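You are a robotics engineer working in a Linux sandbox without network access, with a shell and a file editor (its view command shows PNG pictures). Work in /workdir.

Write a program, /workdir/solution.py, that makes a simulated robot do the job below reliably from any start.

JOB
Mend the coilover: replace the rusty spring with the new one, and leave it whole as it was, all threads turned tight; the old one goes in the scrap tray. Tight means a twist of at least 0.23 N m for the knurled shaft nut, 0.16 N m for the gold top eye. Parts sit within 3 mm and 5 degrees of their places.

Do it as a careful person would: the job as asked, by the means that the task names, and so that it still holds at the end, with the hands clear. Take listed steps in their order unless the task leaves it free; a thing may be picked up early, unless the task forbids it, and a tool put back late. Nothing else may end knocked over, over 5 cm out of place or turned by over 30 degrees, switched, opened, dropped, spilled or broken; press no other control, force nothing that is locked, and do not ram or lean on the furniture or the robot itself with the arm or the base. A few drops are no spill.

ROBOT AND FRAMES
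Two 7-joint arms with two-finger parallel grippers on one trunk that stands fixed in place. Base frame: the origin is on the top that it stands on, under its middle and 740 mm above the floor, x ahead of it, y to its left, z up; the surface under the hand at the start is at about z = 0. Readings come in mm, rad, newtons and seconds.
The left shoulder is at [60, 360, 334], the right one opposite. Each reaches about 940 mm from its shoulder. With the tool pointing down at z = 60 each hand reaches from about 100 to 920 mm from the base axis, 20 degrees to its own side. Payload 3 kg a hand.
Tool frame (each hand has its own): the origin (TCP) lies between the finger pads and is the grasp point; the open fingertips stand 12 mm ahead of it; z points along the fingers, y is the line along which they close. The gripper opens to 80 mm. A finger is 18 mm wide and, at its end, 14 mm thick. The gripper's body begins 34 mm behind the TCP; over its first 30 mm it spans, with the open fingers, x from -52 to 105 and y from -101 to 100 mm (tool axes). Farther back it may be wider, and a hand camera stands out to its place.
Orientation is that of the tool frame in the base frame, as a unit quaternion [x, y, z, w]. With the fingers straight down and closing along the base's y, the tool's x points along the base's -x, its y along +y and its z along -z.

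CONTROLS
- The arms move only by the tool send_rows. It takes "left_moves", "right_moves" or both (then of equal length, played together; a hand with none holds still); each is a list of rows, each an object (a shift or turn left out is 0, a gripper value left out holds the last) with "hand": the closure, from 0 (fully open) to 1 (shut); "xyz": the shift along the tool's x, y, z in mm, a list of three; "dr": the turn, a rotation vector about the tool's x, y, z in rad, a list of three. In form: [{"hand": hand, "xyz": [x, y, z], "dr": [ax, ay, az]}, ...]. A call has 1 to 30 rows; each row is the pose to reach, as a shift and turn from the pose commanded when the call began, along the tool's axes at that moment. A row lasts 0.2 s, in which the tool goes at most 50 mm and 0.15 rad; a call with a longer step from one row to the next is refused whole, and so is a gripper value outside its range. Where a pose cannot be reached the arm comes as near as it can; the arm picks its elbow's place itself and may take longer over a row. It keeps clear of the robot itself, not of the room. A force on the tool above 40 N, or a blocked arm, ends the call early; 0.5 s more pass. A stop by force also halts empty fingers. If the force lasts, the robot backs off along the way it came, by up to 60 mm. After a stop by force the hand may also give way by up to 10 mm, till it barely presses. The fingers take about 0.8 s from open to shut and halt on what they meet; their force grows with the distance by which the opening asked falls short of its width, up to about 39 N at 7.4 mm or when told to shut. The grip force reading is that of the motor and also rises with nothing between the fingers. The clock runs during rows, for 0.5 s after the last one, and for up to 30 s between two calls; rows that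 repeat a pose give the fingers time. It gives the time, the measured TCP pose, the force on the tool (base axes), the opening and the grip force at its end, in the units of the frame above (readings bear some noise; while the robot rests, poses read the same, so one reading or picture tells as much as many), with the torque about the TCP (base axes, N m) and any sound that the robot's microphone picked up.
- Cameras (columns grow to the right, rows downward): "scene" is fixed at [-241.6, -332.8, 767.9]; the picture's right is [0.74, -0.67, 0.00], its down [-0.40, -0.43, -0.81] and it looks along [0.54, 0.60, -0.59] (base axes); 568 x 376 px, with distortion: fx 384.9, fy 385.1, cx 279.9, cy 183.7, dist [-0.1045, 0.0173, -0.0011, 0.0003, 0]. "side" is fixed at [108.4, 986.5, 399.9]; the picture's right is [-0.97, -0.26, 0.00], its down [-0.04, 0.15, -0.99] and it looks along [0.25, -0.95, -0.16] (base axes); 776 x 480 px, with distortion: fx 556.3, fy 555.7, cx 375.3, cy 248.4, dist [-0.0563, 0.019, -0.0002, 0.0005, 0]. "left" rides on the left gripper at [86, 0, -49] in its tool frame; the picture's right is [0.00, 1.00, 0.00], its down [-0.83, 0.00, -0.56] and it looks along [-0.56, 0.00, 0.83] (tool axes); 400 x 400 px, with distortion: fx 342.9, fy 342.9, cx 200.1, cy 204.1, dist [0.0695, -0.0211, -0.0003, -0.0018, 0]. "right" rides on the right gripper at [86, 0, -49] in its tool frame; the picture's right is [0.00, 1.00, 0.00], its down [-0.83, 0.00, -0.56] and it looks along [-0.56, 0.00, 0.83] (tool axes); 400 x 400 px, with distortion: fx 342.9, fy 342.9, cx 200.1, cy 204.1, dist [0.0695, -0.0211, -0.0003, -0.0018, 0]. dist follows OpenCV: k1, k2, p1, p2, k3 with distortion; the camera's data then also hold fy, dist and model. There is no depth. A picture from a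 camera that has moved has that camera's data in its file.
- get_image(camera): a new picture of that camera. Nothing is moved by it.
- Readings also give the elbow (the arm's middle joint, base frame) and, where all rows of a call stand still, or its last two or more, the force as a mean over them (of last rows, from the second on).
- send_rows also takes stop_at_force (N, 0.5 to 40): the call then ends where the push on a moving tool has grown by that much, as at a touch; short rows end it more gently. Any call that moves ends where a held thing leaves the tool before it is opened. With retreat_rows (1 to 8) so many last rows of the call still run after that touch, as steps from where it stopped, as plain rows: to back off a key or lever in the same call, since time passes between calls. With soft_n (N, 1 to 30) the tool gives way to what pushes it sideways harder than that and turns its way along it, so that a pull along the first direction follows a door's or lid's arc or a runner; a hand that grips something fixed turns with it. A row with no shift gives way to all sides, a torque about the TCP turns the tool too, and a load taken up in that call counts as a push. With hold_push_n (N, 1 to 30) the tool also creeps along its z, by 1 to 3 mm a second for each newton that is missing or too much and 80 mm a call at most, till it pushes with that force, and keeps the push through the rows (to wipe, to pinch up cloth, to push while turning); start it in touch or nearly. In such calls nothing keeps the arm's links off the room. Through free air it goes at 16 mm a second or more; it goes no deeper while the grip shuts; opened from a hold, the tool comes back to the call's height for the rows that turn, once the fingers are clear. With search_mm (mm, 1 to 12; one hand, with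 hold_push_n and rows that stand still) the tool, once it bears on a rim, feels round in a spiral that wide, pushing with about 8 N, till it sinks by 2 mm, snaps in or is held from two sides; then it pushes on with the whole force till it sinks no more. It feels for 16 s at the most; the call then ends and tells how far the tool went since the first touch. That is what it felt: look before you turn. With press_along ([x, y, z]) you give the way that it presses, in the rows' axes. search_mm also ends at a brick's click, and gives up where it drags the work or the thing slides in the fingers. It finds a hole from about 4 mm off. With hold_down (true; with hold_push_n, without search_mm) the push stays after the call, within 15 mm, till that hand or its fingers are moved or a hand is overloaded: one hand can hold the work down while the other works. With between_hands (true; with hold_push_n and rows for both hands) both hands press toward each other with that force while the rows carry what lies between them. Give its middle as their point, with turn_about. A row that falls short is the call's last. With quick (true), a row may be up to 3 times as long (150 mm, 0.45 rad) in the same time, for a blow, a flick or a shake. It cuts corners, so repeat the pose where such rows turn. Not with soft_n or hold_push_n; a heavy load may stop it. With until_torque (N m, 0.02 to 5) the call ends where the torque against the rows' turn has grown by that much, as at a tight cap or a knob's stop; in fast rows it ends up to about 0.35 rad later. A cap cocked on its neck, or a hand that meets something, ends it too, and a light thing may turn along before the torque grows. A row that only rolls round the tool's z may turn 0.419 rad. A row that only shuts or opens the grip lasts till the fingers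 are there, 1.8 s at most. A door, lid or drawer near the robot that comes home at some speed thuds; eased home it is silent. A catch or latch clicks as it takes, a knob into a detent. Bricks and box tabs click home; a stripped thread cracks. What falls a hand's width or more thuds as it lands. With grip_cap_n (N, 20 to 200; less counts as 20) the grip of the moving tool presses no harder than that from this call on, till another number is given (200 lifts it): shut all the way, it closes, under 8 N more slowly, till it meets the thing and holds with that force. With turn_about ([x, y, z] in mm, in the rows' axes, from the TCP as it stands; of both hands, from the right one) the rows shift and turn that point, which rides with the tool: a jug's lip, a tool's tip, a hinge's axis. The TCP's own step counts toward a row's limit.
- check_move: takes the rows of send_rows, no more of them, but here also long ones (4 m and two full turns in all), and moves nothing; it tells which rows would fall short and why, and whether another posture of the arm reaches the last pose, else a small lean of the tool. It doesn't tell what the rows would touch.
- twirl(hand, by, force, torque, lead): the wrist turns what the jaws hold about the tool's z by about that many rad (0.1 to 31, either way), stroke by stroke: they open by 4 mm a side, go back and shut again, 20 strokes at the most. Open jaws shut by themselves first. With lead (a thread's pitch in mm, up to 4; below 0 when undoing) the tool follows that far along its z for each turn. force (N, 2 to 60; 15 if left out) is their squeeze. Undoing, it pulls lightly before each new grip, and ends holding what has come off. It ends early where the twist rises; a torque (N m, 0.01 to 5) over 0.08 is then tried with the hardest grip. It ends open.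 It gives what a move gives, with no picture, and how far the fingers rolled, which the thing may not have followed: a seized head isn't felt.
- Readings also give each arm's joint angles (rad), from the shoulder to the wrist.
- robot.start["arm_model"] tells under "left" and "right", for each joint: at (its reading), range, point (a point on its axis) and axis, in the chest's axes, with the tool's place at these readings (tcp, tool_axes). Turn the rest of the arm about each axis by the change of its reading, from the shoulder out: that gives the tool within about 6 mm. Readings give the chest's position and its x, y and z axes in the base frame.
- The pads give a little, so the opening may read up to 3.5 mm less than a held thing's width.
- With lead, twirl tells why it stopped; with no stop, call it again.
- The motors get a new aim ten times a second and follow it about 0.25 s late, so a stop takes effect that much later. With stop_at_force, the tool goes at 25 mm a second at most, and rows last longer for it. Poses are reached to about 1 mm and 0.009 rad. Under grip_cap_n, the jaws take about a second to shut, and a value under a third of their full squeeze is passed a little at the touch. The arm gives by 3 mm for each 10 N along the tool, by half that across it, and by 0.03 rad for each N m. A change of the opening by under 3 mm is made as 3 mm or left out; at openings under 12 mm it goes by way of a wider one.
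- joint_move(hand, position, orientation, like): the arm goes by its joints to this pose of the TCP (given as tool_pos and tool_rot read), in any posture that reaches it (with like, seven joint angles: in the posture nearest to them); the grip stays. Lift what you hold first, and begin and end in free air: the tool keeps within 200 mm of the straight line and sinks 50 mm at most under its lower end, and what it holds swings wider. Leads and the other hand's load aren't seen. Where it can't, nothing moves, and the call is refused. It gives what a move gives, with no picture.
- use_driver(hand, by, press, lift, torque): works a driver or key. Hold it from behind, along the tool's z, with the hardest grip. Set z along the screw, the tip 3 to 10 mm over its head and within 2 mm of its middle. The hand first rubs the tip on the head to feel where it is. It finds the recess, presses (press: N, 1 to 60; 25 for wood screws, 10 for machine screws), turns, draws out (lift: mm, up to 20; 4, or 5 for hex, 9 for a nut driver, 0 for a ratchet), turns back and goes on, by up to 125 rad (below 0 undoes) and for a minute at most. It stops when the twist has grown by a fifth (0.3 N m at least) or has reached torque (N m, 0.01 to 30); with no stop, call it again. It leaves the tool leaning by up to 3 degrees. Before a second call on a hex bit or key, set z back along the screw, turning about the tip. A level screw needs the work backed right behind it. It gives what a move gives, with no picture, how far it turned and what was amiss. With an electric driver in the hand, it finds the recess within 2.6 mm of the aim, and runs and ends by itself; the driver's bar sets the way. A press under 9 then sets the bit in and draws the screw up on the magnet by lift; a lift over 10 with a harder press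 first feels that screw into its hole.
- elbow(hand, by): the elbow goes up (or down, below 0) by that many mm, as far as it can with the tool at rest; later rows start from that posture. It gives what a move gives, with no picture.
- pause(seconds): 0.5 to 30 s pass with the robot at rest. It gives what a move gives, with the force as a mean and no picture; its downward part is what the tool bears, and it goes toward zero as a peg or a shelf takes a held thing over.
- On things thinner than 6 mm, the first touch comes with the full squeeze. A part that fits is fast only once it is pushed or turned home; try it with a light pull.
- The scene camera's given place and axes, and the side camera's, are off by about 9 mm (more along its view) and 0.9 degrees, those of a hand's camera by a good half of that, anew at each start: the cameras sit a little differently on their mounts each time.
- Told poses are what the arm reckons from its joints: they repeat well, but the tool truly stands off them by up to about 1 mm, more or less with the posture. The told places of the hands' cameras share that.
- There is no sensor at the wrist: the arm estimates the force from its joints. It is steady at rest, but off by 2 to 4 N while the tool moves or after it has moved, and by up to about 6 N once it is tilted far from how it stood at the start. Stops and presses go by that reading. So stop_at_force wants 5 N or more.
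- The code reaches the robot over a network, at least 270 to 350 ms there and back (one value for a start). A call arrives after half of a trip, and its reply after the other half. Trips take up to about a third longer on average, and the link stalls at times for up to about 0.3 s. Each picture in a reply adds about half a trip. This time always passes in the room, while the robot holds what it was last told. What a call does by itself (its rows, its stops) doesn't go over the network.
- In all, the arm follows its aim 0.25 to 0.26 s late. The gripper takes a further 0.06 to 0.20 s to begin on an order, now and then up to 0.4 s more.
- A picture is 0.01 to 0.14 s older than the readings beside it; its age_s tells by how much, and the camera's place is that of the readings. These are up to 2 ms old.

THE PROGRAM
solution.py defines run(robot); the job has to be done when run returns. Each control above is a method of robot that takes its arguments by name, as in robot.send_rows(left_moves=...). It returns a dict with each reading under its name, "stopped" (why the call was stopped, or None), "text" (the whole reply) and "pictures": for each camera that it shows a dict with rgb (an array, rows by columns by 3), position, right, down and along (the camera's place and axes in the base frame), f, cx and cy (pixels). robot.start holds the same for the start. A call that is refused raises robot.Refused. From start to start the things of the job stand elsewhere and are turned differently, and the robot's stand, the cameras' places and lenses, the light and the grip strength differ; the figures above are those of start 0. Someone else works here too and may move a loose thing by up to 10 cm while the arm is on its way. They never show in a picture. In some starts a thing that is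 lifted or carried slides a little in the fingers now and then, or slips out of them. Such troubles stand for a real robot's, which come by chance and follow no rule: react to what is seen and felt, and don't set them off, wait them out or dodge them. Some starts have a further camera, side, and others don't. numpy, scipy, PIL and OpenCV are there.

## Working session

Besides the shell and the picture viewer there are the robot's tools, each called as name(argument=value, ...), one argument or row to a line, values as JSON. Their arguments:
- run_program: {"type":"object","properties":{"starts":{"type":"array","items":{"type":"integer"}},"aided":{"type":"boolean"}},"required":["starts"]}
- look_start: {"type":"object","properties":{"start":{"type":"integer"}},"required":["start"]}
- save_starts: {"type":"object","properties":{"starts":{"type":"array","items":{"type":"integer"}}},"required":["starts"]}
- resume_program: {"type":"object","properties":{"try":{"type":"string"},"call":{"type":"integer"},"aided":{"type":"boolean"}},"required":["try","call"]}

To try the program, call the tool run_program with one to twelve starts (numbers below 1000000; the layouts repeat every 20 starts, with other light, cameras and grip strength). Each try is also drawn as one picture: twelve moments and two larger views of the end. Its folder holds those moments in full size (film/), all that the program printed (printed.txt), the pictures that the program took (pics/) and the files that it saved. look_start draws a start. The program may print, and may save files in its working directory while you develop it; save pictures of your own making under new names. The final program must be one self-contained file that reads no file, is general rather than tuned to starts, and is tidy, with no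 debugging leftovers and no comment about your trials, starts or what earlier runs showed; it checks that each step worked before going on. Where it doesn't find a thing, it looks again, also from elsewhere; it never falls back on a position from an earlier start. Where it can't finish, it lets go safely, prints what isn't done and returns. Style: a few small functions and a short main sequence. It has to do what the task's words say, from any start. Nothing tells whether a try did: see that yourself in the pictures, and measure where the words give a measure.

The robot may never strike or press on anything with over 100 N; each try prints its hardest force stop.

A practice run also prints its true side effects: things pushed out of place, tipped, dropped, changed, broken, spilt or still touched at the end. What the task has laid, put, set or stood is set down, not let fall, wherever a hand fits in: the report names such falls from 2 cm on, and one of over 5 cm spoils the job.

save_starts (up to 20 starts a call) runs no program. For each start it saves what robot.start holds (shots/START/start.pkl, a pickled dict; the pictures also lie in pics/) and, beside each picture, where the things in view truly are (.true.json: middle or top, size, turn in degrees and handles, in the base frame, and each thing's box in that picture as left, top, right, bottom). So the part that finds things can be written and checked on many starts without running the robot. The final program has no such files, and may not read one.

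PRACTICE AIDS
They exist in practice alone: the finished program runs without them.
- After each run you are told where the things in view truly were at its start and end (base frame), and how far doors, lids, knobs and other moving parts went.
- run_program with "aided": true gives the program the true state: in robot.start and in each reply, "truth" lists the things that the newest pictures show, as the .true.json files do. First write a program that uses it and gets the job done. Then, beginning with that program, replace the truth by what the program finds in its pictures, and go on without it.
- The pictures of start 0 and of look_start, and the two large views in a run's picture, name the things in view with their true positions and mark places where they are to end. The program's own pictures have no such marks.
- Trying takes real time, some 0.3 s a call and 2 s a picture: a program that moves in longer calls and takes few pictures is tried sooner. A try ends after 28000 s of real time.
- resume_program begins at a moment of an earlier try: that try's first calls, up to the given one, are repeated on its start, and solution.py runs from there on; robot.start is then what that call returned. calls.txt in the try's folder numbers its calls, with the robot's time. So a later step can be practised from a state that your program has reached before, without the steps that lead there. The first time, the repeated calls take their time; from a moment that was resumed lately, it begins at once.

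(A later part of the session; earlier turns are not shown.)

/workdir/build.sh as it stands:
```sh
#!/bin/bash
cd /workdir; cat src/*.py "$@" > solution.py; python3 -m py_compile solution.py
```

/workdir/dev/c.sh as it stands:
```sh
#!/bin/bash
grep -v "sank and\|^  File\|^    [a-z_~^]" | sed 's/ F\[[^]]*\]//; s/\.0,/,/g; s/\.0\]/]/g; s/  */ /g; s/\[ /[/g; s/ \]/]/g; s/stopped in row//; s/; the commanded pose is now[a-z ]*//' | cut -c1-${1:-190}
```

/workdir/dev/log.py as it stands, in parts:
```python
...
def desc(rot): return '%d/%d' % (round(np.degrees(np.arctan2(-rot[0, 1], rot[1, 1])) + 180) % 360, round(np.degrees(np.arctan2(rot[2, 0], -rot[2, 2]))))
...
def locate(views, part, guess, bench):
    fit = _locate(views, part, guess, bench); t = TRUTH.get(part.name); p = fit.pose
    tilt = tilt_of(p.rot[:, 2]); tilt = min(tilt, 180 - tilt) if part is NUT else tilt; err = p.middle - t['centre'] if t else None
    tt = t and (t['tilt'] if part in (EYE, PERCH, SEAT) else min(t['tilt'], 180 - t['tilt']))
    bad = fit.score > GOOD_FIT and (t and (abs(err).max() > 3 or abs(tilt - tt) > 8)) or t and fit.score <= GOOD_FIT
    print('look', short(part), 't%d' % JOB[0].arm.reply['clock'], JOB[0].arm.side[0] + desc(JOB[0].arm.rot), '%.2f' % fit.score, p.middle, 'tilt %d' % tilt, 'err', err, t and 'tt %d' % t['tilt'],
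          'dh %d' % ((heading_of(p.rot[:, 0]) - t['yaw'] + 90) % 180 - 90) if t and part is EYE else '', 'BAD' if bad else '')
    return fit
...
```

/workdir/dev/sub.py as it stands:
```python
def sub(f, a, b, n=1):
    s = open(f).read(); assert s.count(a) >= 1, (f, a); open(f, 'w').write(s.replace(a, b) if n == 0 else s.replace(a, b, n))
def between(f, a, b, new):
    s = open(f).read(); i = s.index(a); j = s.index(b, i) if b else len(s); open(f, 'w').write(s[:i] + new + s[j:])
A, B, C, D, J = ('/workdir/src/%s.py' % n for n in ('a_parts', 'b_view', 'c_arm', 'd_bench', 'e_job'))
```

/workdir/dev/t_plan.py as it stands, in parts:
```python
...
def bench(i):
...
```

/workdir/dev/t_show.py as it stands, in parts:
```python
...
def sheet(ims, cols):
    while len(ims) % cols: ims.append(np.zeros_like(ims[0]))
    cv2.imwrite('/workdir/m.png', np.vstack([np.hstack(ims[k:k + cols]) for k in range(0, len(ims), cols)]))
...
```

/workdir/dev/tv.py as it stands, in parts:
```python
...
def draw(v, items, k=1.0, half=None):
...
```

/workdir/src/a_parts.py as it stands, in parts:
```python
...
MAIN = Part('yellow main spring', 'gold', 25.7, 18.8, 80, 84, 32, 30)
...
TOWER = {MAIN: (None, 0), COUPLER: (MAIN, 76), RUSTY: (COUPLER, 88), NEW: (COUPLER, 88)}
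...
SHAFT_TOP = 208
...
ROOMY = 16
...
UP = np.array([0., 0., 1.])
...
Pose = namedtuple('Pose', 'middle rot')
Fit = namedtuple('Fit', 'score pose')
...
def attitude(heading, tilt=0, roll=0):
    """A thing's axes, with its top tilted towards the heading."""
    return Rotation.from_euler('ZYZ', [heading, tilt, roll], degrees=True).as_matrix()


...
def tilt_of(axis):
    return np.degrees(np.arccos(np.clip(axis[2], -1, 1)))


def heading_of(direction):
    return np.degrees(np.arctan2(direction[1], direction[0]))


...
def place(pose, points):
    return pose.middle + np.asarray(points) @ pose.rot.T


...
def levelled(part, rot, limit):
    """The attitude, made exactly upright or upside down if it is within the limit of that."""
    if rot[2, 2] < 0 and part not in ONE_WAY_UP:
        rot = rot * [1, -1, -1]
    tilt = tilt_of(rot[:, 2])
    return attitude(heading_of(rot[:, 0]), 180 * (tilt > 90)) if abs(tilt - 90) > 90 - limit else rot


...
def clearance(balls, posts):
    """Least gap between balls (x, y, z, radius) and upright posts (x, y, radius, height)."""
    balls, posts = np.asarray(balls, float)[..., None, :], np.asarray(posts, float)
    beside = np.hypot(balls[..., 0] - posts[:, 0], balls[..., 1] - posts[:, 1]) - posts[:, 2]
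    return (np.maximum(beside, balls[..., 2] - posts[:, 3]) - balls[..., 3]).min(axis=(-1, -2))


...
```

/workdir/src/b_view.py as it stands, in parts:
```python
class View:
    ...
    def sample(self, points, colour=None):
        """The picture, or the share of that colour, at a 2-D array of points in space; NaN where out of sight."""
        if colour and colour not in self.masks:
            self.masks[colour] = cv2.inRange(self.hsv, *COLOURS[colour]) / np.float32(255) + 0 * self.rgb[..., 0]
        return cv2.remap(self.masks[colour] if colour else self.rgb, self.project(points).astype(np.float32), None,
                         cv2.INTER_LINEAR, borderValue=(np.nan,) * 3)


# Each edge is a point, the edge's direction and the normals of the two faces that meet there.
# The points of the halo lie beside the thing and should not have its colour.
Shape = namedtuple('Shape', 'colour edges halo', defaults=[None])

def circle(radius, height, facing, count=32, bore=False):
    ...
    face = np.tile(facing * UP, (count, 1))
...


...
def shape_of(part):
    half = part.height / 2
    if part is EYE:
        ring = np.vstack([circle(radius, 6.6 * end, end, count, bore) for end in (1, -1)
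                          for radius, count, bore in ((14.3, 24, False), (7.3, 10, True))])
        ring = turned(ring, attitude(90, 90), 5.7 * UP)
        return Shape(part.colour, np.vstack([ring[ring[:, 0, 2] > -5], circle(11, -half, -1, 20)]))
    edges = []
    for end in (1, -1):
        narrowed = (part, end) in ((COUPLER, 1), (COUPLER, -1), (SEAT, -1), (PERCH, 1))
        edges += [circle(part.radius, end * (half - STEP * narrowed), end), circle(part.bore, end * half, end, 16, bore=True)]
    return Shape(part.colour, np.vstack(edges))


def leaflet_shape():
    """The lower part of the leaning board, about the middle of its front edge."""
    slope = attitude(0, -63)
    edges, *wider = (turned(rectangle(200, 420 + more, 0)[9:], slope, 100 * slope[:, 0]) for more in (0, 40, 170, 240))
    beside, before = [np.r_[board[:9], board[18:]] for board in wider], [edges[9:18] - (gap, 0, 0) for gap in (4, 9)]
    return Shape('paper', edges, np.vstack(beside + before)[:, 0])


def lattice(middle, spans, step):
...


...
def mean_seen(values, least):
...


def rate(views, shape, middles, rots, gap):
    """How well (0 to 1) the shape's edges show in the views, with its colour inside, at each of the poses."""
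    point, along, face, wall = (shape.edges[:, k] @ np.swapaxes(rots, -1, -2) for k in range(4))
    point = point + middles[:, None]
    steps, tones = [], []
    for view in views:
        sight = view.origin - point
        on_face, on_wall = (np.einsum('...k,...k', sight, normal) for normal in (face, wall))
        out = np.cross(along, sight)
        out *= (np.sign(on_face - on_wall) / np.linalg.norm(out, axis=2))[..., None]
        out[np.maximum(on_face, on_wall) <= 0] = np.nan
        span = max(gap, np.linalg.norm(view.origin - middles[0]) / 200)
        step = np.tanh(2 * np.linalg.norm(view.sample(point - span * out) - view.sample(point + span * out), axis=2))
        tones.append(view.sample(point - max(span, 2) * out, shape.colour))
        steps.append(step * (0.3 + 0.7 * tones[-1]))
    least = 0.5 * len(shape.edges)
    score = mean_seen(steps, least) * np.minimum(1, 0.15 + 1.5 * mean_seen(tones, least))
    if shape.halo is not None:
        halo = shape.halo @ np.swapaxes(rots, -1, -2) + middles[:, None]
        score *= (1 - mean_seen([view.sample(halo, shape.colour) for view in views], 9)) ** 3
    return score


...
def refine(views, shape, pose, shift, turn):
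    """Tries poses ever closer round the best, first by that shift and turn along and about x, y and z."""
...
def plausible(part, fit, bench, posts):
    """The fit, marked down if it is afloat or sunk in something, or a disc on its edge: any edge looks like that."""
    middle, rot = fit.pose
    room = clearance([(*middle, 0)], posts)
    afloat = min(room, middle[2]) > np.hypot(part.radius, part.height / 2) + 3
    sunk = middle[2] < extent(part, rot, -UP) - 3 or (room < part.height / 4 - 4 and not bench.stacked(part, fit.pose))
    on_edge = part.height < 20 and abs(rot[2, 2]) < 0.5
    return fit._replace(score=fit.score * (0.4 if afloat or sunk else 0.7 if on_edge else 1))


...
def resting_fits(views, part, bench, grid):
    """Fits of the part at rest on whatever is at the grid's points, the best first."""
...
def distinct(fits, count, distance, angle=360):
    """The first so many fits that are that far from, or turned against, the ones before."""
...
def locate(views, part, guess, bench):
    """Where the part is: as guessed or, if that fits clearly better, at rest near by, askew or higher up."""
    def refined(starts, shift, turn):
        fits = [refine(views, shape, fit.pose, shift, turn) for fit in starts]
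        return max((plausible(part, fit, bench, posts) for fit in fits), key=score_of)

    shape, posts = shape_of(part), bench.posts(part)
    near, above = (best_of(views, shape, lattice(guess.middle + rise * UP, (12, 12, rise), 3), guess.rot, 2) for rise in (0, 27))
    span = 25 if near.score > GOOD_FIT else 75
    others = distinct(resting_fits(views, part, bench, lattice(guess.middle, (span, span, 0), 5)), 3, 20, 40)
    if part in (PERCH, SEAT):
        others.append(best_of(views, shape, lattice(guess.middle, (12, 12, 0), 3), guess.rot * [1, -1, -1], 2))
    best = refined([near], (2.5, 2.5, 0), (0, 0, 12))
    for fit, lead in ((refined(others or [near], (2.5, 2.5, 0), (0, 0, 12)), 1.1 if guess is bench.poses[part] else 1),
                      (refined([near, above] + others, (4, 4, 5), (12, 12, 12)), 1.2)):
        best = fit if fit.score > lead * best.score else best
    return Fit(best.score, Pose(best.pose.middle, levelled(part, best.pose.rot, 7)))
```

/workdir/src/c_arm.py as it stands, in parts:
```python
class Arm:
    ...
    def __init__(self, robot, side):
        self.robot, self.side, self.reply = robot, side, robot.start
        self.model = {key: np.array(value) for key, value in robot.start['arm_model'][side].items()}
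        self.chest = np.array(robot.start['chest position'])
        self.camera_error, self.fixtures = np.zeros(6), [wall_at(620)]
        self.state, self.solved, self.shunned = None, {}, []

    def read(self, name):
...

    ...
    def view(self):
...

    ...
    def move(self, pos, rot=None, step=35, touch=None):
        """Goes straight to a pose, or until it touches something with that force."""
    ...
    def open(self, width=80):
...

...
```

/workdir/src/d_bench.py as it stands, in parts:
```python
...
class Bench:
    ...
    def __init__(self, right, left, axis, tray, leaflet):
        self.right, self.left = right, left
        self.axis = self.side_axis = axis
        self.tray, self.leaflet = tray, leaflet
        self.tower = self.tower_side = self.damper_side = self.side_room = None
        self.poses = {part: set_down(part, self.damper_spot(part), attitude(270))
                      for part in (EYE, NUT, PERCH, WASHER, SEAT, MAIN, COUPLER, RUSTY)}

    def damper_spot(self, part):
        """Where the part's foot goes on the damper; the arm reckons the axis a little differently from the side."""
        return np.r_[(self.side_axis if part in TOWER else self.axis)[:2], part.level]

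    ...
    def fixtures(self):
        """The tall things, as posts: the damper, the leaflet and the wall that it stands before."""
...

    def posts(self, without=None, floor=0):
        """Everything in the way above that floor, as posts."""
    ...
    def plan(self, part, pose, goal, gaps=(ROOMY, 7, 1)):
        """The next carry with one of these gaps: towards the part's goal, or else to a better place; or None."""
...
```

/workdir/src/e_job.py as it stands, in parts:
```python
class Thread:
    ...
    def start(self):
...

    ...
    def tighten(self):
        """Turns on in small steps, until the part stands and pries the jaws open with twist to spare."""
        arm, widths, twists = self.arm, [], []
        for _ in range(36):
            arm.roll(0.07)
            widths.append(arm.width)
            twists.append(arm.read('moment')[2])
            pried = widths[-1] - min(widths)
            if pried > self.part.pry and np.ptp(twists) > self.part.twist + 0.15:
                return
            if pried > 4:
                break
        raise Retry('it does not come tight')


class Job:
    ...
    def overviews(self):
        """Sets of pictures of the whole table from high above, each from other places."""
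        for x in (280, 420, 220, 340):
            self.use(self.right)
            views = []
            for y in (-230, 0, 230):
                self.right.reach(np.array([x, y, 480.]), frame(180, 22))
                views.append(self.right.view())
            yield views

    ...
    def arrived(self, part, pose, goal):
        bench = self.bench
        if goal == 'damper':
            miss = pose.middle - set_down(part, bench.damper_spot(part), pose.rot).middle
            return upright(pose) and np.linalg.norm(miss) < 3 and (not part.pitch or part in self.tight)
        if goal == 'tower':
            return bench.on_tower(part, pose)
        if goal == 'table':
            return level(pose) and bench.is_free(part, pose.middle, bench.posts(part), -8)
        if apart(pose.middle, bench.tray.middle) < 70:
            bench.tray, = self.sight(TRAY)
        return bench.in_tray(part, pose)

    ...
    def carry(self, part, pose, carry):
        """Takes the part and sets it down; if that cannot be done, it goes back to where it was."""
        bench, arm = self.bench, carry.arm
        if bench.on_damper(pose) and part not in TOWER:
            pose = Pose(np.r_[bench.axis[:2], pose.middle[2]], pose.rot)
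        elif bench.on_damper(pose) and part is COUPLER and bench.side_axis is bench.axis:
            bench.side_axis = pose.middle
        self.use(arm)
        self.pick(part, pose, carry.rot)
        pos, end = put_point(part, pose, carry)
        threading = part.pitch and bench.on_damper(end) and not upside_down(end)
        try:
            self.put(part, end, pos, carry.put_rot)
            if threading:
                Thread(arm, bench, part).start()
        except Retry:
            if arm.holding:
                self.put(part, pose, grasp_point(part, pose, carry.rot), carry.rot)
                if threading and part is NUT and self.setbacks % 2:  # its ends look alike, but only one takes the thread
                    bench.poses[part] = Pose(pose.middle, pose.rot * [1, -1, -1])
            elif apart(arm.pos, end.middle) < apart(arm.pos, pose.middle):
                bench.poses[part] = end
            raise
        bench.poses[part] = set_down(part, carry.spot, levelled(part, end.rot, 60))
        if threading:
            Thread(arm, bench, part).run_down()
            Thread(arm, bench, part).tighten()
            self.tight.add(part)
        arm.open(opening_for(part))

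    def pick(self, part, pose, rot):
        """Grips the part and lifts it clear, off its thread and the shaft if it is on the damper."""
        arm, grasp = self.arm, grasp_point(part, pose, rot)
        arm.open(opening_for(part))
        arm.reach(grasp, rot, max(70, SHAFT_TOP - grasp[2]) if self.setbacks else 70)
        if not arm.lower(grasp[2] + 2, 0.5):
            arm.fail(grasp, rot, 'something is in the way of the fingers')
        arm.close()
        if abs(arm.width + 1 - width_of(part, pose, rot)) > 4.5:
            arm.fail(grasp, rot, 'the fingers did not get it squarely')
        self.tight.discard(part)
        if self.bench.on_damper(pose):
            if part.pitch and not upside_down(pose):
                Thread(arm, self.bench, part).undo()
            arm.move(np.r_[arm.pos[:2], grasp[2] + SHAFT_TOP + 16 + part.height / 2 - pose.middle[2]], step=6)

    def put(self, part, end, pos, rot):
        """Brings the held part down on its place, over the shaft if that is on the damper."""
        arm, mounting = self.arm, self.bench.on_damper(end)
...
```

View /workdir/m.png

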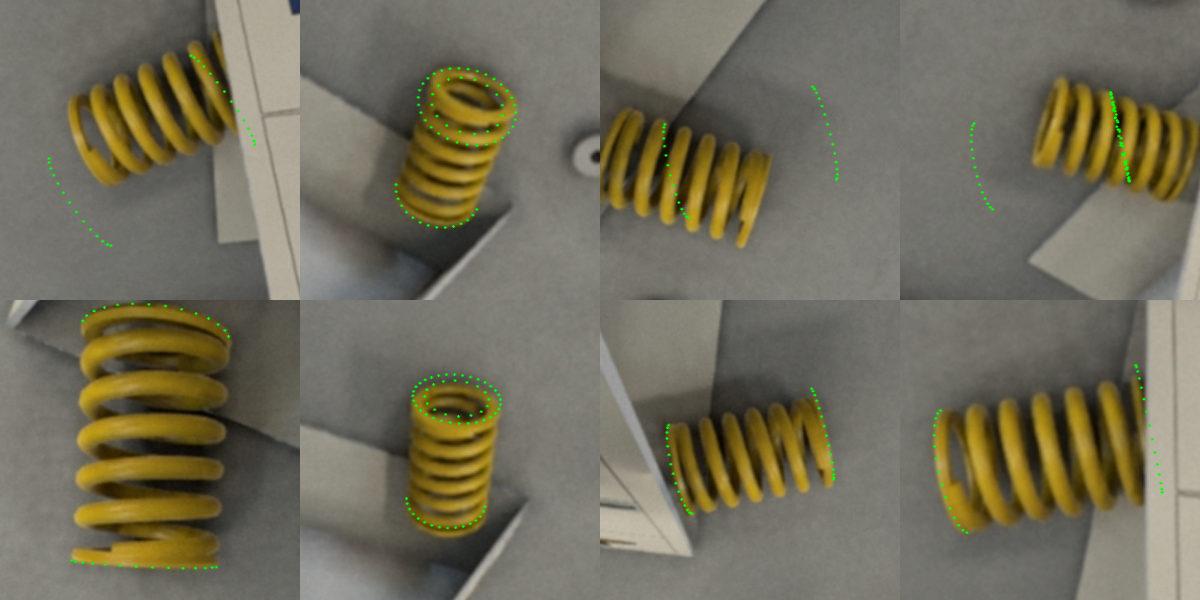

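```bash
cd /workdir && cat > /tmp/e.py <<'EOF'
exec(open('dev/sub.py').read())
sub(D, "        self.axis = self.side_axis = axis\n", "        self.axis, self.side_axis = axis, None\n")
sub(D, "(self.side_axis if part in TOWER else self.axis)", "(self.side_axis if part in TOWER and self.side_axis is not None else self.axis)")
sub(J, "bench.side_axis is bench.axis", "bench.side_axis is None")
sub(J, "np.linalg.norm(miss) < 3 and", "np.linalg.norm(miss) < 3.5 and")
sub(J, "(280, 420, 220, 340)", "(280, 380, 220, 330)")
sub(J, "range(36):\n            try", "range(30):\n            try")
sub(B, '''# The points of the halo lie beside the thing and should not have its colour.
Shape = namedtuple('Shape', 'colour edges halo', defaults=[None])''', '''# The points of the body should have the thing's colour; those of the halo lie beside it and should not.
Shape = namedtuple('Shape', 'colour edges body halo', defaults=[None, None])''')
sub(B, "return Shape('paper', edges, np.vstack(beside + before)[:, 0])", "return Shape('paper', edges, halo=np.vstack(beside + before)[:, 0])")
sub(B, "    return Shape(part.colour, np.vstack(edges))", """    coils = np.vstack([circle(20, height, 1, 6)[:, 0] for height in np.linspace(4 - half, half - 4, 8)])
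    return Shape(part.colour, np.vstack(edges), coils if part is MAIN else None)""")
sub(B, '''    if shape.halo is not None:
        halo = shape.halo @ np.swapaxes(rots, -1, -2) + middles[:, None]
        score *= (1 - mean_seen([view.sample(halo, shape.colour) for view in views], 9)) ** 3
    return score
''', '''    if shape.body is not None:
        score *= np.minimum(1, 1.4 * coloured(shape.body)) ** 2
    return score if shape.halo is None else score * (1 - coloured(shape.halo)) ** 3
''')
sub(B, '''    point, along, face, wall = (shape.edges''', '''    def coloured(points):
        points = points @ np.swapaxes(rots, -1, -2) + middles[:, None]
        return mean_seen([view.sample(points, shape.colour) for view in views], 9)

    point, along, face, wall = (shape.edges''')
EOF
python3 /tmp/e.py; ./build.sh; cd dev; export OMP_NUM_THREADS=1; cat > t_main.py <<'EOF'
from t_bad import *
from multiprocessing import Pool
NAME = sys.argv[1]
def work(run):
    o = []
    for n, (clock, part, W, g, B, t, a) in enumerate(c for c in cases(run) if NAME in c[1].name):
        if n > 13: break
        f = locate(W, part, g, B); e = t and np.linalg.norm(f.pose.middle - t['centre'])
        o.append('%.2f%s' % (f.score, '' if t and e < 4.5 else '(%d:%s)' % (clock, t and int(e))))
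    return run[8:] + ' ' + ' '.join(o)
if __name__ == '__main__':
    with Pool(2) as p: print('\n'.join(p.map(work, [r for pat in sys.argv[2:] for r in sorted(glob.glob('../runs/' + pat))], 1)))
EOF
time python3 t_main.py main '041*' '040*' '039*' '036*' '034_start207'
```

```text
041_start223 0.71 0.81 0.79 0.71
041_start232 0.71 0.76 0.75 0.70
041_start233 0.69 0.76 0.76 0.67
041_start234 0.71 0.72
041_start235 0.67 0.00(655:182) 0.33(679:15) 0.28(694:16) 0.46 0.36(761:19) 0.32(839:16) 0.51 0.36(874:19) 0.58 0.31(918:16) 0.52 0.36(945:20) 0.36(957:18)
041_start236 0.70 0.76 0.76 0.68
040_start221 0.65 0.74 0.73 0.65
040_start222 0.70 0.75 0.75 0.71
040_start223 0.70 0.80
040_start229 0.69 0.72 0.73 0.69
040_start232 0.68 0.00(623:193)
040_start233 
040_start234 
040_start235 0.70 0.77
040_start236 0.70 0.76
040_start237 0.70 0.77 0.77 0.69
040_start238 0.72 0.78 0.76 0.71
040_start239 0.72 0.76 0.76 0.70
039_start202 
039_start206 0.68 0.72
039_start208 0.69 0.75 0.75 0.75 0.75 0.75 0.75 0.75 0.75 0.75 0.74 0.75
039_start211 0.70 0.75 0.77 0.71
039_start213 
039_start214 
036_start202 0.73 0.78 0.79 0.78 0.72
036_start206 
036_start208 0.70 0.70 0.75 0.75 0.62(958:4) 0.80 0.79 0.76 0.68
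036_start211 0.68(524:None) 0.77(556:None) 0.77(611:None) 0.76(920:None) 0.69(951:None)
036_start213 
036_start214 
034_start207 0.68 0.67 0.67 0.41(867:12) 0.33(879:29) 0.77 0.68 0.69
real	1m40.354s
user	3m4.918s
sys	0m3.101s
```

```bash
cd /workdir/dev; export OMP_NUM_THREADS=1; cat > t_m2.py <<'EOF'
from t_bad import *
ims = []
for run, clocks, hd in (('041_start235', (761, 874, 918, 945), 107), ('034_start207', (867, 879), None)):
  for clock, part, W, g, B, t, a in cases('../runs/' + run):
    if any(abs(clock - x) < 1.5 for x in clocks):
        f = locate(W, part, g, B); sh = shape_of(part); c = np.array(t['centre'], float)
        tf = max((refine(W, sh, Pose(c, attitude(h, 90)), (2, 2, 0), (0, 0, 8)) for h in range(0, 180, 15)), key=score_of); po = B.posts(part)
        R = resting_fits(W, part, B, lattice(g.middle, (75, 75, 0), 5))
        print(int(clock), 'guess', g.middle, 'fit %.2f' % f.score, f.pose.middle, round(tilt_of(f.pose.rot[:, 2])), 'true', c, t['tilt'], '%.2f' % tf.score, tf.pose.middle, 'plaus %.2f' % plausible(part, tf, B, po).score, 'room %d' % clearance([(*c, 0)], po), [('%.2f' % r.score, r.pose.middle[:2].round()) for r in distinct(R, 3, 20, 40)])
        ims += [draw(v, [(sh, f.pose)], 1.2, 130) for k, v in enumerate(W)]
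sheet(ims, 6)
EOF
python3 t_m2.py
```

```text
761 guess [576.7  25.   25.7] fit 0.36 [547.3  40.3  44.1] 24 true [549.  49.  27.] 92 0.29 [550.2  54.1  27. ] plaus 0.11 room 16 [('0.22', array([547.,  50.])), ('0.21', array([547.,  50.])), ('0.17', array([537.,  30.]))]
874 guess [575.9  42.2  25.7] fit 0.36 [539.8  37.9  40. ] 0 true [549.  49.  27.] 92 0.37 [550.3  51.3  27. ] plaus 0.15 room 16 [('0.41', array([536.,  37.])), ('0.29', array([576.,  32.])), ('0.27', array([576.,  32.]))]
918 guess [579.2  23.1  25.7] fit 0.31 [547.7  38.3  40. ] 0 true [549.  49.  27.] 92 0.41 [549.2  52.1  27. ] plaus 0.16 room 16 [('0.37', array([544.,  38.])), ('0.34', array([549.,  48.])), ('0.24', array([554.,  18.]))]
945 guess [548.7  49.   25.7] fit 0.36 [533.3  43.9  40. ] 0 true [549.  49.  27.] 92 0.39 [550.3  51.5  27. ] plaus 0.15 room 16 [('0.41', array([534.,  44.])), ('0.35', array([549.,  49.])), ('0.31', array([574.,  34.]))]
867 guess [223.1 219.1  40. ] fit 0.41 [295.8 284.7  35.7] 90 true [302. 281.  26.] 90 0.59 [303.2 282.6  26. ] plaus 0.59 room 16 [('0.47', array([293., 269.])), ('0.45', array([293., 289.])), ('0.40', array([288., 249.]))]
879 guess [303.1 282.3  25.7] fit 0.33 [321.3 303.   25.7] 90 true [302. 281.  26.] 90 0.68 [303.7 281.2  26. ] plaus 0.68 room 16 [('0.63', array([308., 277.])), ('0.43', array([323., 302.])), ('0.28', array([328., 322.]))]
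```

View /workdir/m.png

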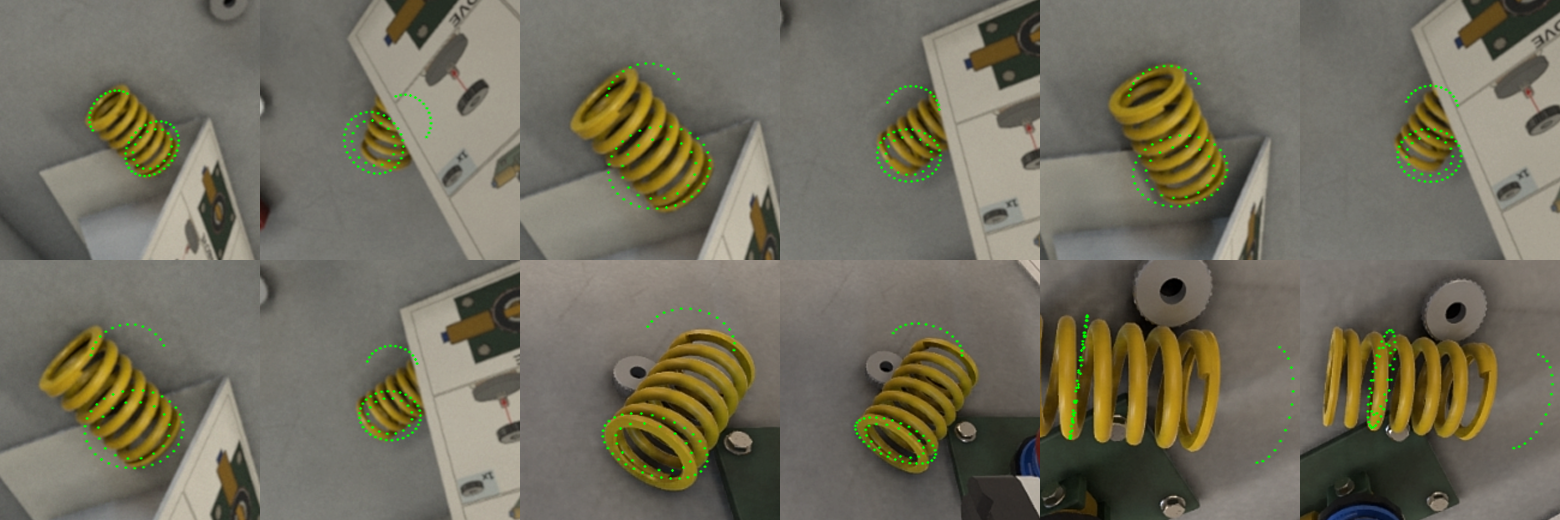

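```bash
cd /workdir && cat > /tmp/e.py <<'EOF'
exec(open('dev/sub.py').read())
sub(B, "(room < part.height / 4 - 4 and", "(room < min(6, part.height / 4 - 4) and")
sub(B, "    return Fit(best.score, Pose(best.pose.middle, levelled(part, best.pose.rot, 7)))", """    middle, rot = best.pose.middle, levelled(part, best.pose.rot, 7)
    if part in TOWER and abs(rot[2, 2]) < 0.2:  # a lying ring is taken by the end that has more room
        rot = max(rot, rot * [1, -1, -1], key=lambda rot: clearance([(*(middle + 60 * rot[:, 2] + 50 * UP), 0)], posts))
    return Fit(best.score, Pose(middle, rot))""")
sub(J, "            arm.move(np.r_[arm.pos[:2], grasp[2] + SHAFT_TOP + 16 + part.height / 2 - pose.middle[2]], step=6)\n",
"""            arm.move(np.r_[arm.pos[:2], grasp[2] + SHAFT_TOP + 16 + part.height / 2 - pose.middle[2]], step=6)
        elif part is MAIN and clearance([(*place(pose, [0, 0, -40]), 15)], arm.fixtures) < 0:  # partly under the leaflet
            arm.move(arm.pos + 45 * pose.rot[:, 2] + 4 * UP, step=6)
""")
EOF
python3 /tmp/e.py; ./build.sh; cd dev; export OMP_NUM_THREADS=1; python3 t_main.py main 041_start235 034_start207; cat > t_m3.py <<'EOF'
from t_bad import *
for clock, part, W, g, B, t, a in cases('../runs/041_start235'):
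    if abs(clock - 934) < 2:
        B.right.fixtures = B.fixtures(); f = locate(W, part, g, B); print(f.pose.middle, f.pose.rot[:, 2], B.leaflet.middle, heading_of(B.leaflet.rot[:, 0]))
        for gaps in ((ROOMY, 7, 1), [-7], [-14]):
            c = B.plan(part, f.pose, 'tower', gaps); print(gaps, c and (c.arm.side, desc(c.rot), c.spot, desc(c.put_rot)))
        print(clearance([(*place(f.pose, [0, 0, -40]), 15)], B.fixtures()))
EOF
python3 t_m3.py
```

```text
041_start235 0.67 0.00(655:182) 0.51(679:7) 0.45 0.46 0.36(761:19) 0.40 0.51 0.38 0.58 0.40 0.51(934:8) 0.38 0.38
034_start207 0.68 0.67 0.67 0.59 0.68 0.77 0.68 0.69
[546.4  56.5  25.7] [ 0.2 -1.  -0. ] [519.7 289.8   0. ] -7.777450182196023
(16, 7, 1) ('right', '102/50', array([520, -20,   0]), '285/-40')
[-7] ('right', '102/50', array([520, -20,   0]), '285/-40')
[-14] ('right', '102/35', array([520, -20,   0]), '285/-55')
-21.080833318336644
```

```bash
cd /workdir; grep -h -B2 -A2 "passed its limit" runs/041_start233/log.txt runs/040_start222/log.txt runs/040_start232/log.txt | dev/c.sh 170; echo; grep -h "FAIL\|JOINT" runs/041_start{223,232,233,234,236}/log.txt | dev/c.sh 170 | sort | uniq -c | sort -rn | head -12; cat runs/041_start2{23,32,33,34,36}/log.txt | grep -o "r[0-9]*/[0-9-]* .*dev [0-9]* [0-9]*" | awk '{if ($(NF-1)>25) print $1,$2,$3,$4,$5,$(NF-1),$NF}' | head -30
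```

```text
 undo t394 r0/0 [367.9 20.2 219.6] w29.2 M -0.1 [([368, 20, 211], 0, 0)] axis [368. 19.9]
 pick t395 r0/0 [367.7 20. 237.8] w29.2 [([368, 20, 229], 0, 0)] dev 1 6
 STOP t407 [260.6 -20.6 16.]  8 (right hand): the force on the tool passed its limit at 40 N (the readings are from after the []
 put t407 r195/0 [260.6 -20.6 16.] w28.9 [([261, -21, 5], -165, 0)] dev 63 100
look nut t426 r60/0 0.68 [259.1 -20.8 5.] tilt 0 err [-1.9 0.2 0.] tt 0 
--
 plan perch table () r270/0 > [540 -220 0] 270/0
 pick t455 r270/0 [367.6 -29.8 237.9] w50.9 [([367, -30, 230], -90, 0)]
 STOP t464 [541.1 -219.5 14.]  8 (right hand): the force on the tool passed its limit at 40 N (the readings are from after the []
 put t464 r270/0 [541.1 -219.5 14.] w50.9 [([541, -219, 6], -90, 0)]
look perch t477 r105/0 0.63 [542.3 -220. 6.] tilt 0 err [1.3 -0. 0.] tt 0 
--
 pick t382 r0/0 [317.4 20.8 237.6] w29.0 [([319, 21, 229], 0, 0)]
 put t392 r270/0 [440. -140.2 13.4] w29.0 [([440, -142, 5], -90, 0)]
 STOP t393 [439.2 -140.8 12.3]  1 (right hand): the force on the tool passed its limit at 40 N (the readings are from after the []
look nut t404 r120/0 0.54 [439.4 -142.5 5.] tilt 0 err [-1.6 -0.5 0.] tt 0 
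look perch t420 r0/0 0.72 [317.1 18.5 186.] tilt 0 err [-0.9 -1.5 0.] tt 0 

      1  JOINT r clear False [541.8 -375.6 360.] 195/0 from 45/20 
      1  JOINT r clear False [525.9 -392. 360.] 45/20 from 195/0 
      1  FAIL [240.6 318.9 480.8] 210/20 at t59 r196/21 [258.5 277.8 480.5] w80.0 [1. 0.8 0.5 0.5 -0. 2.1 1.1] None
      1  FAIL [232.4 15.6 121.5] 105/72 at t945 r105/72 [227.6 12.4 118.2] w78.4 [0.8 0.2 0. 2.8 2. 1.2 0.2] None
r210/0 [160.3 1.5 18.1] w52.8 32 31
r225/0 [160.6 1.3 17.6] w51.6 47 51
r180/0 [159.3 100.3 13.7] w51.2 34 59
r346/0 [380.9 140. 14. ] 26 69
r252/0 [260. 21.7 26.6] w13.6 43 72
r315/0 [199.1 21.2 27. ] 38 52
r255/0 [159.3 99.5 14.2] w50.9 40 74
r270/0 [299.4 219.4 45.7] w5.7 28 83
r225/0 [ 420.3 -179. 18.5] 30 38
r255/0 [159. 97.1 14.7] w50.8 36 64
r314/0 [199.2 20.6 28.2] w13.7 31 42
r195/0 [260.6 -20.6 16. ] 63 100
r270/0 [319.2 220.2 13.7] w51.3 30 85
r195/0 [260.5 -20.9 13.4] w29.2 31 34
r312/0 [260.6 140.7 27.8] w13.9 27 63
r180/0 [159.4 40.9 27.5] w13.6 43 64
r300/0 [259.3 240.3 13.3] w51.1 30 84
r240/0 [160.7 -38.7 18.4] w52.8 73 78
r330/0 [ 500.2 -218.4 17.5] 46 87
```

```bash
cd /workdir && cat > /tmp/e.py <<'EOF'
exec(open('dev/sub.py').read())
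sub(C, "        self.chest = np.array(robot.start['chest position'])\n", "        self.model['range'][3, 0] = 0.6  # the elbow stays well bent\n        self.chest = np.array(robot.start['chest position'])\n")
EOF
python3 /tmp/e.py; ./build.sh dev/log.py; cd dev; OMP_NUM_THREADS=1 python3 t_plan.py 0 20 | cut -c1-120 | grep -v "carries 18"
```

```text
16 [218.  70.] 105 tower [400 -20] 120 |  |  r0/20>240/20 |  l120/50>165/50 r195/50>0/50 | carries 19 12s
```

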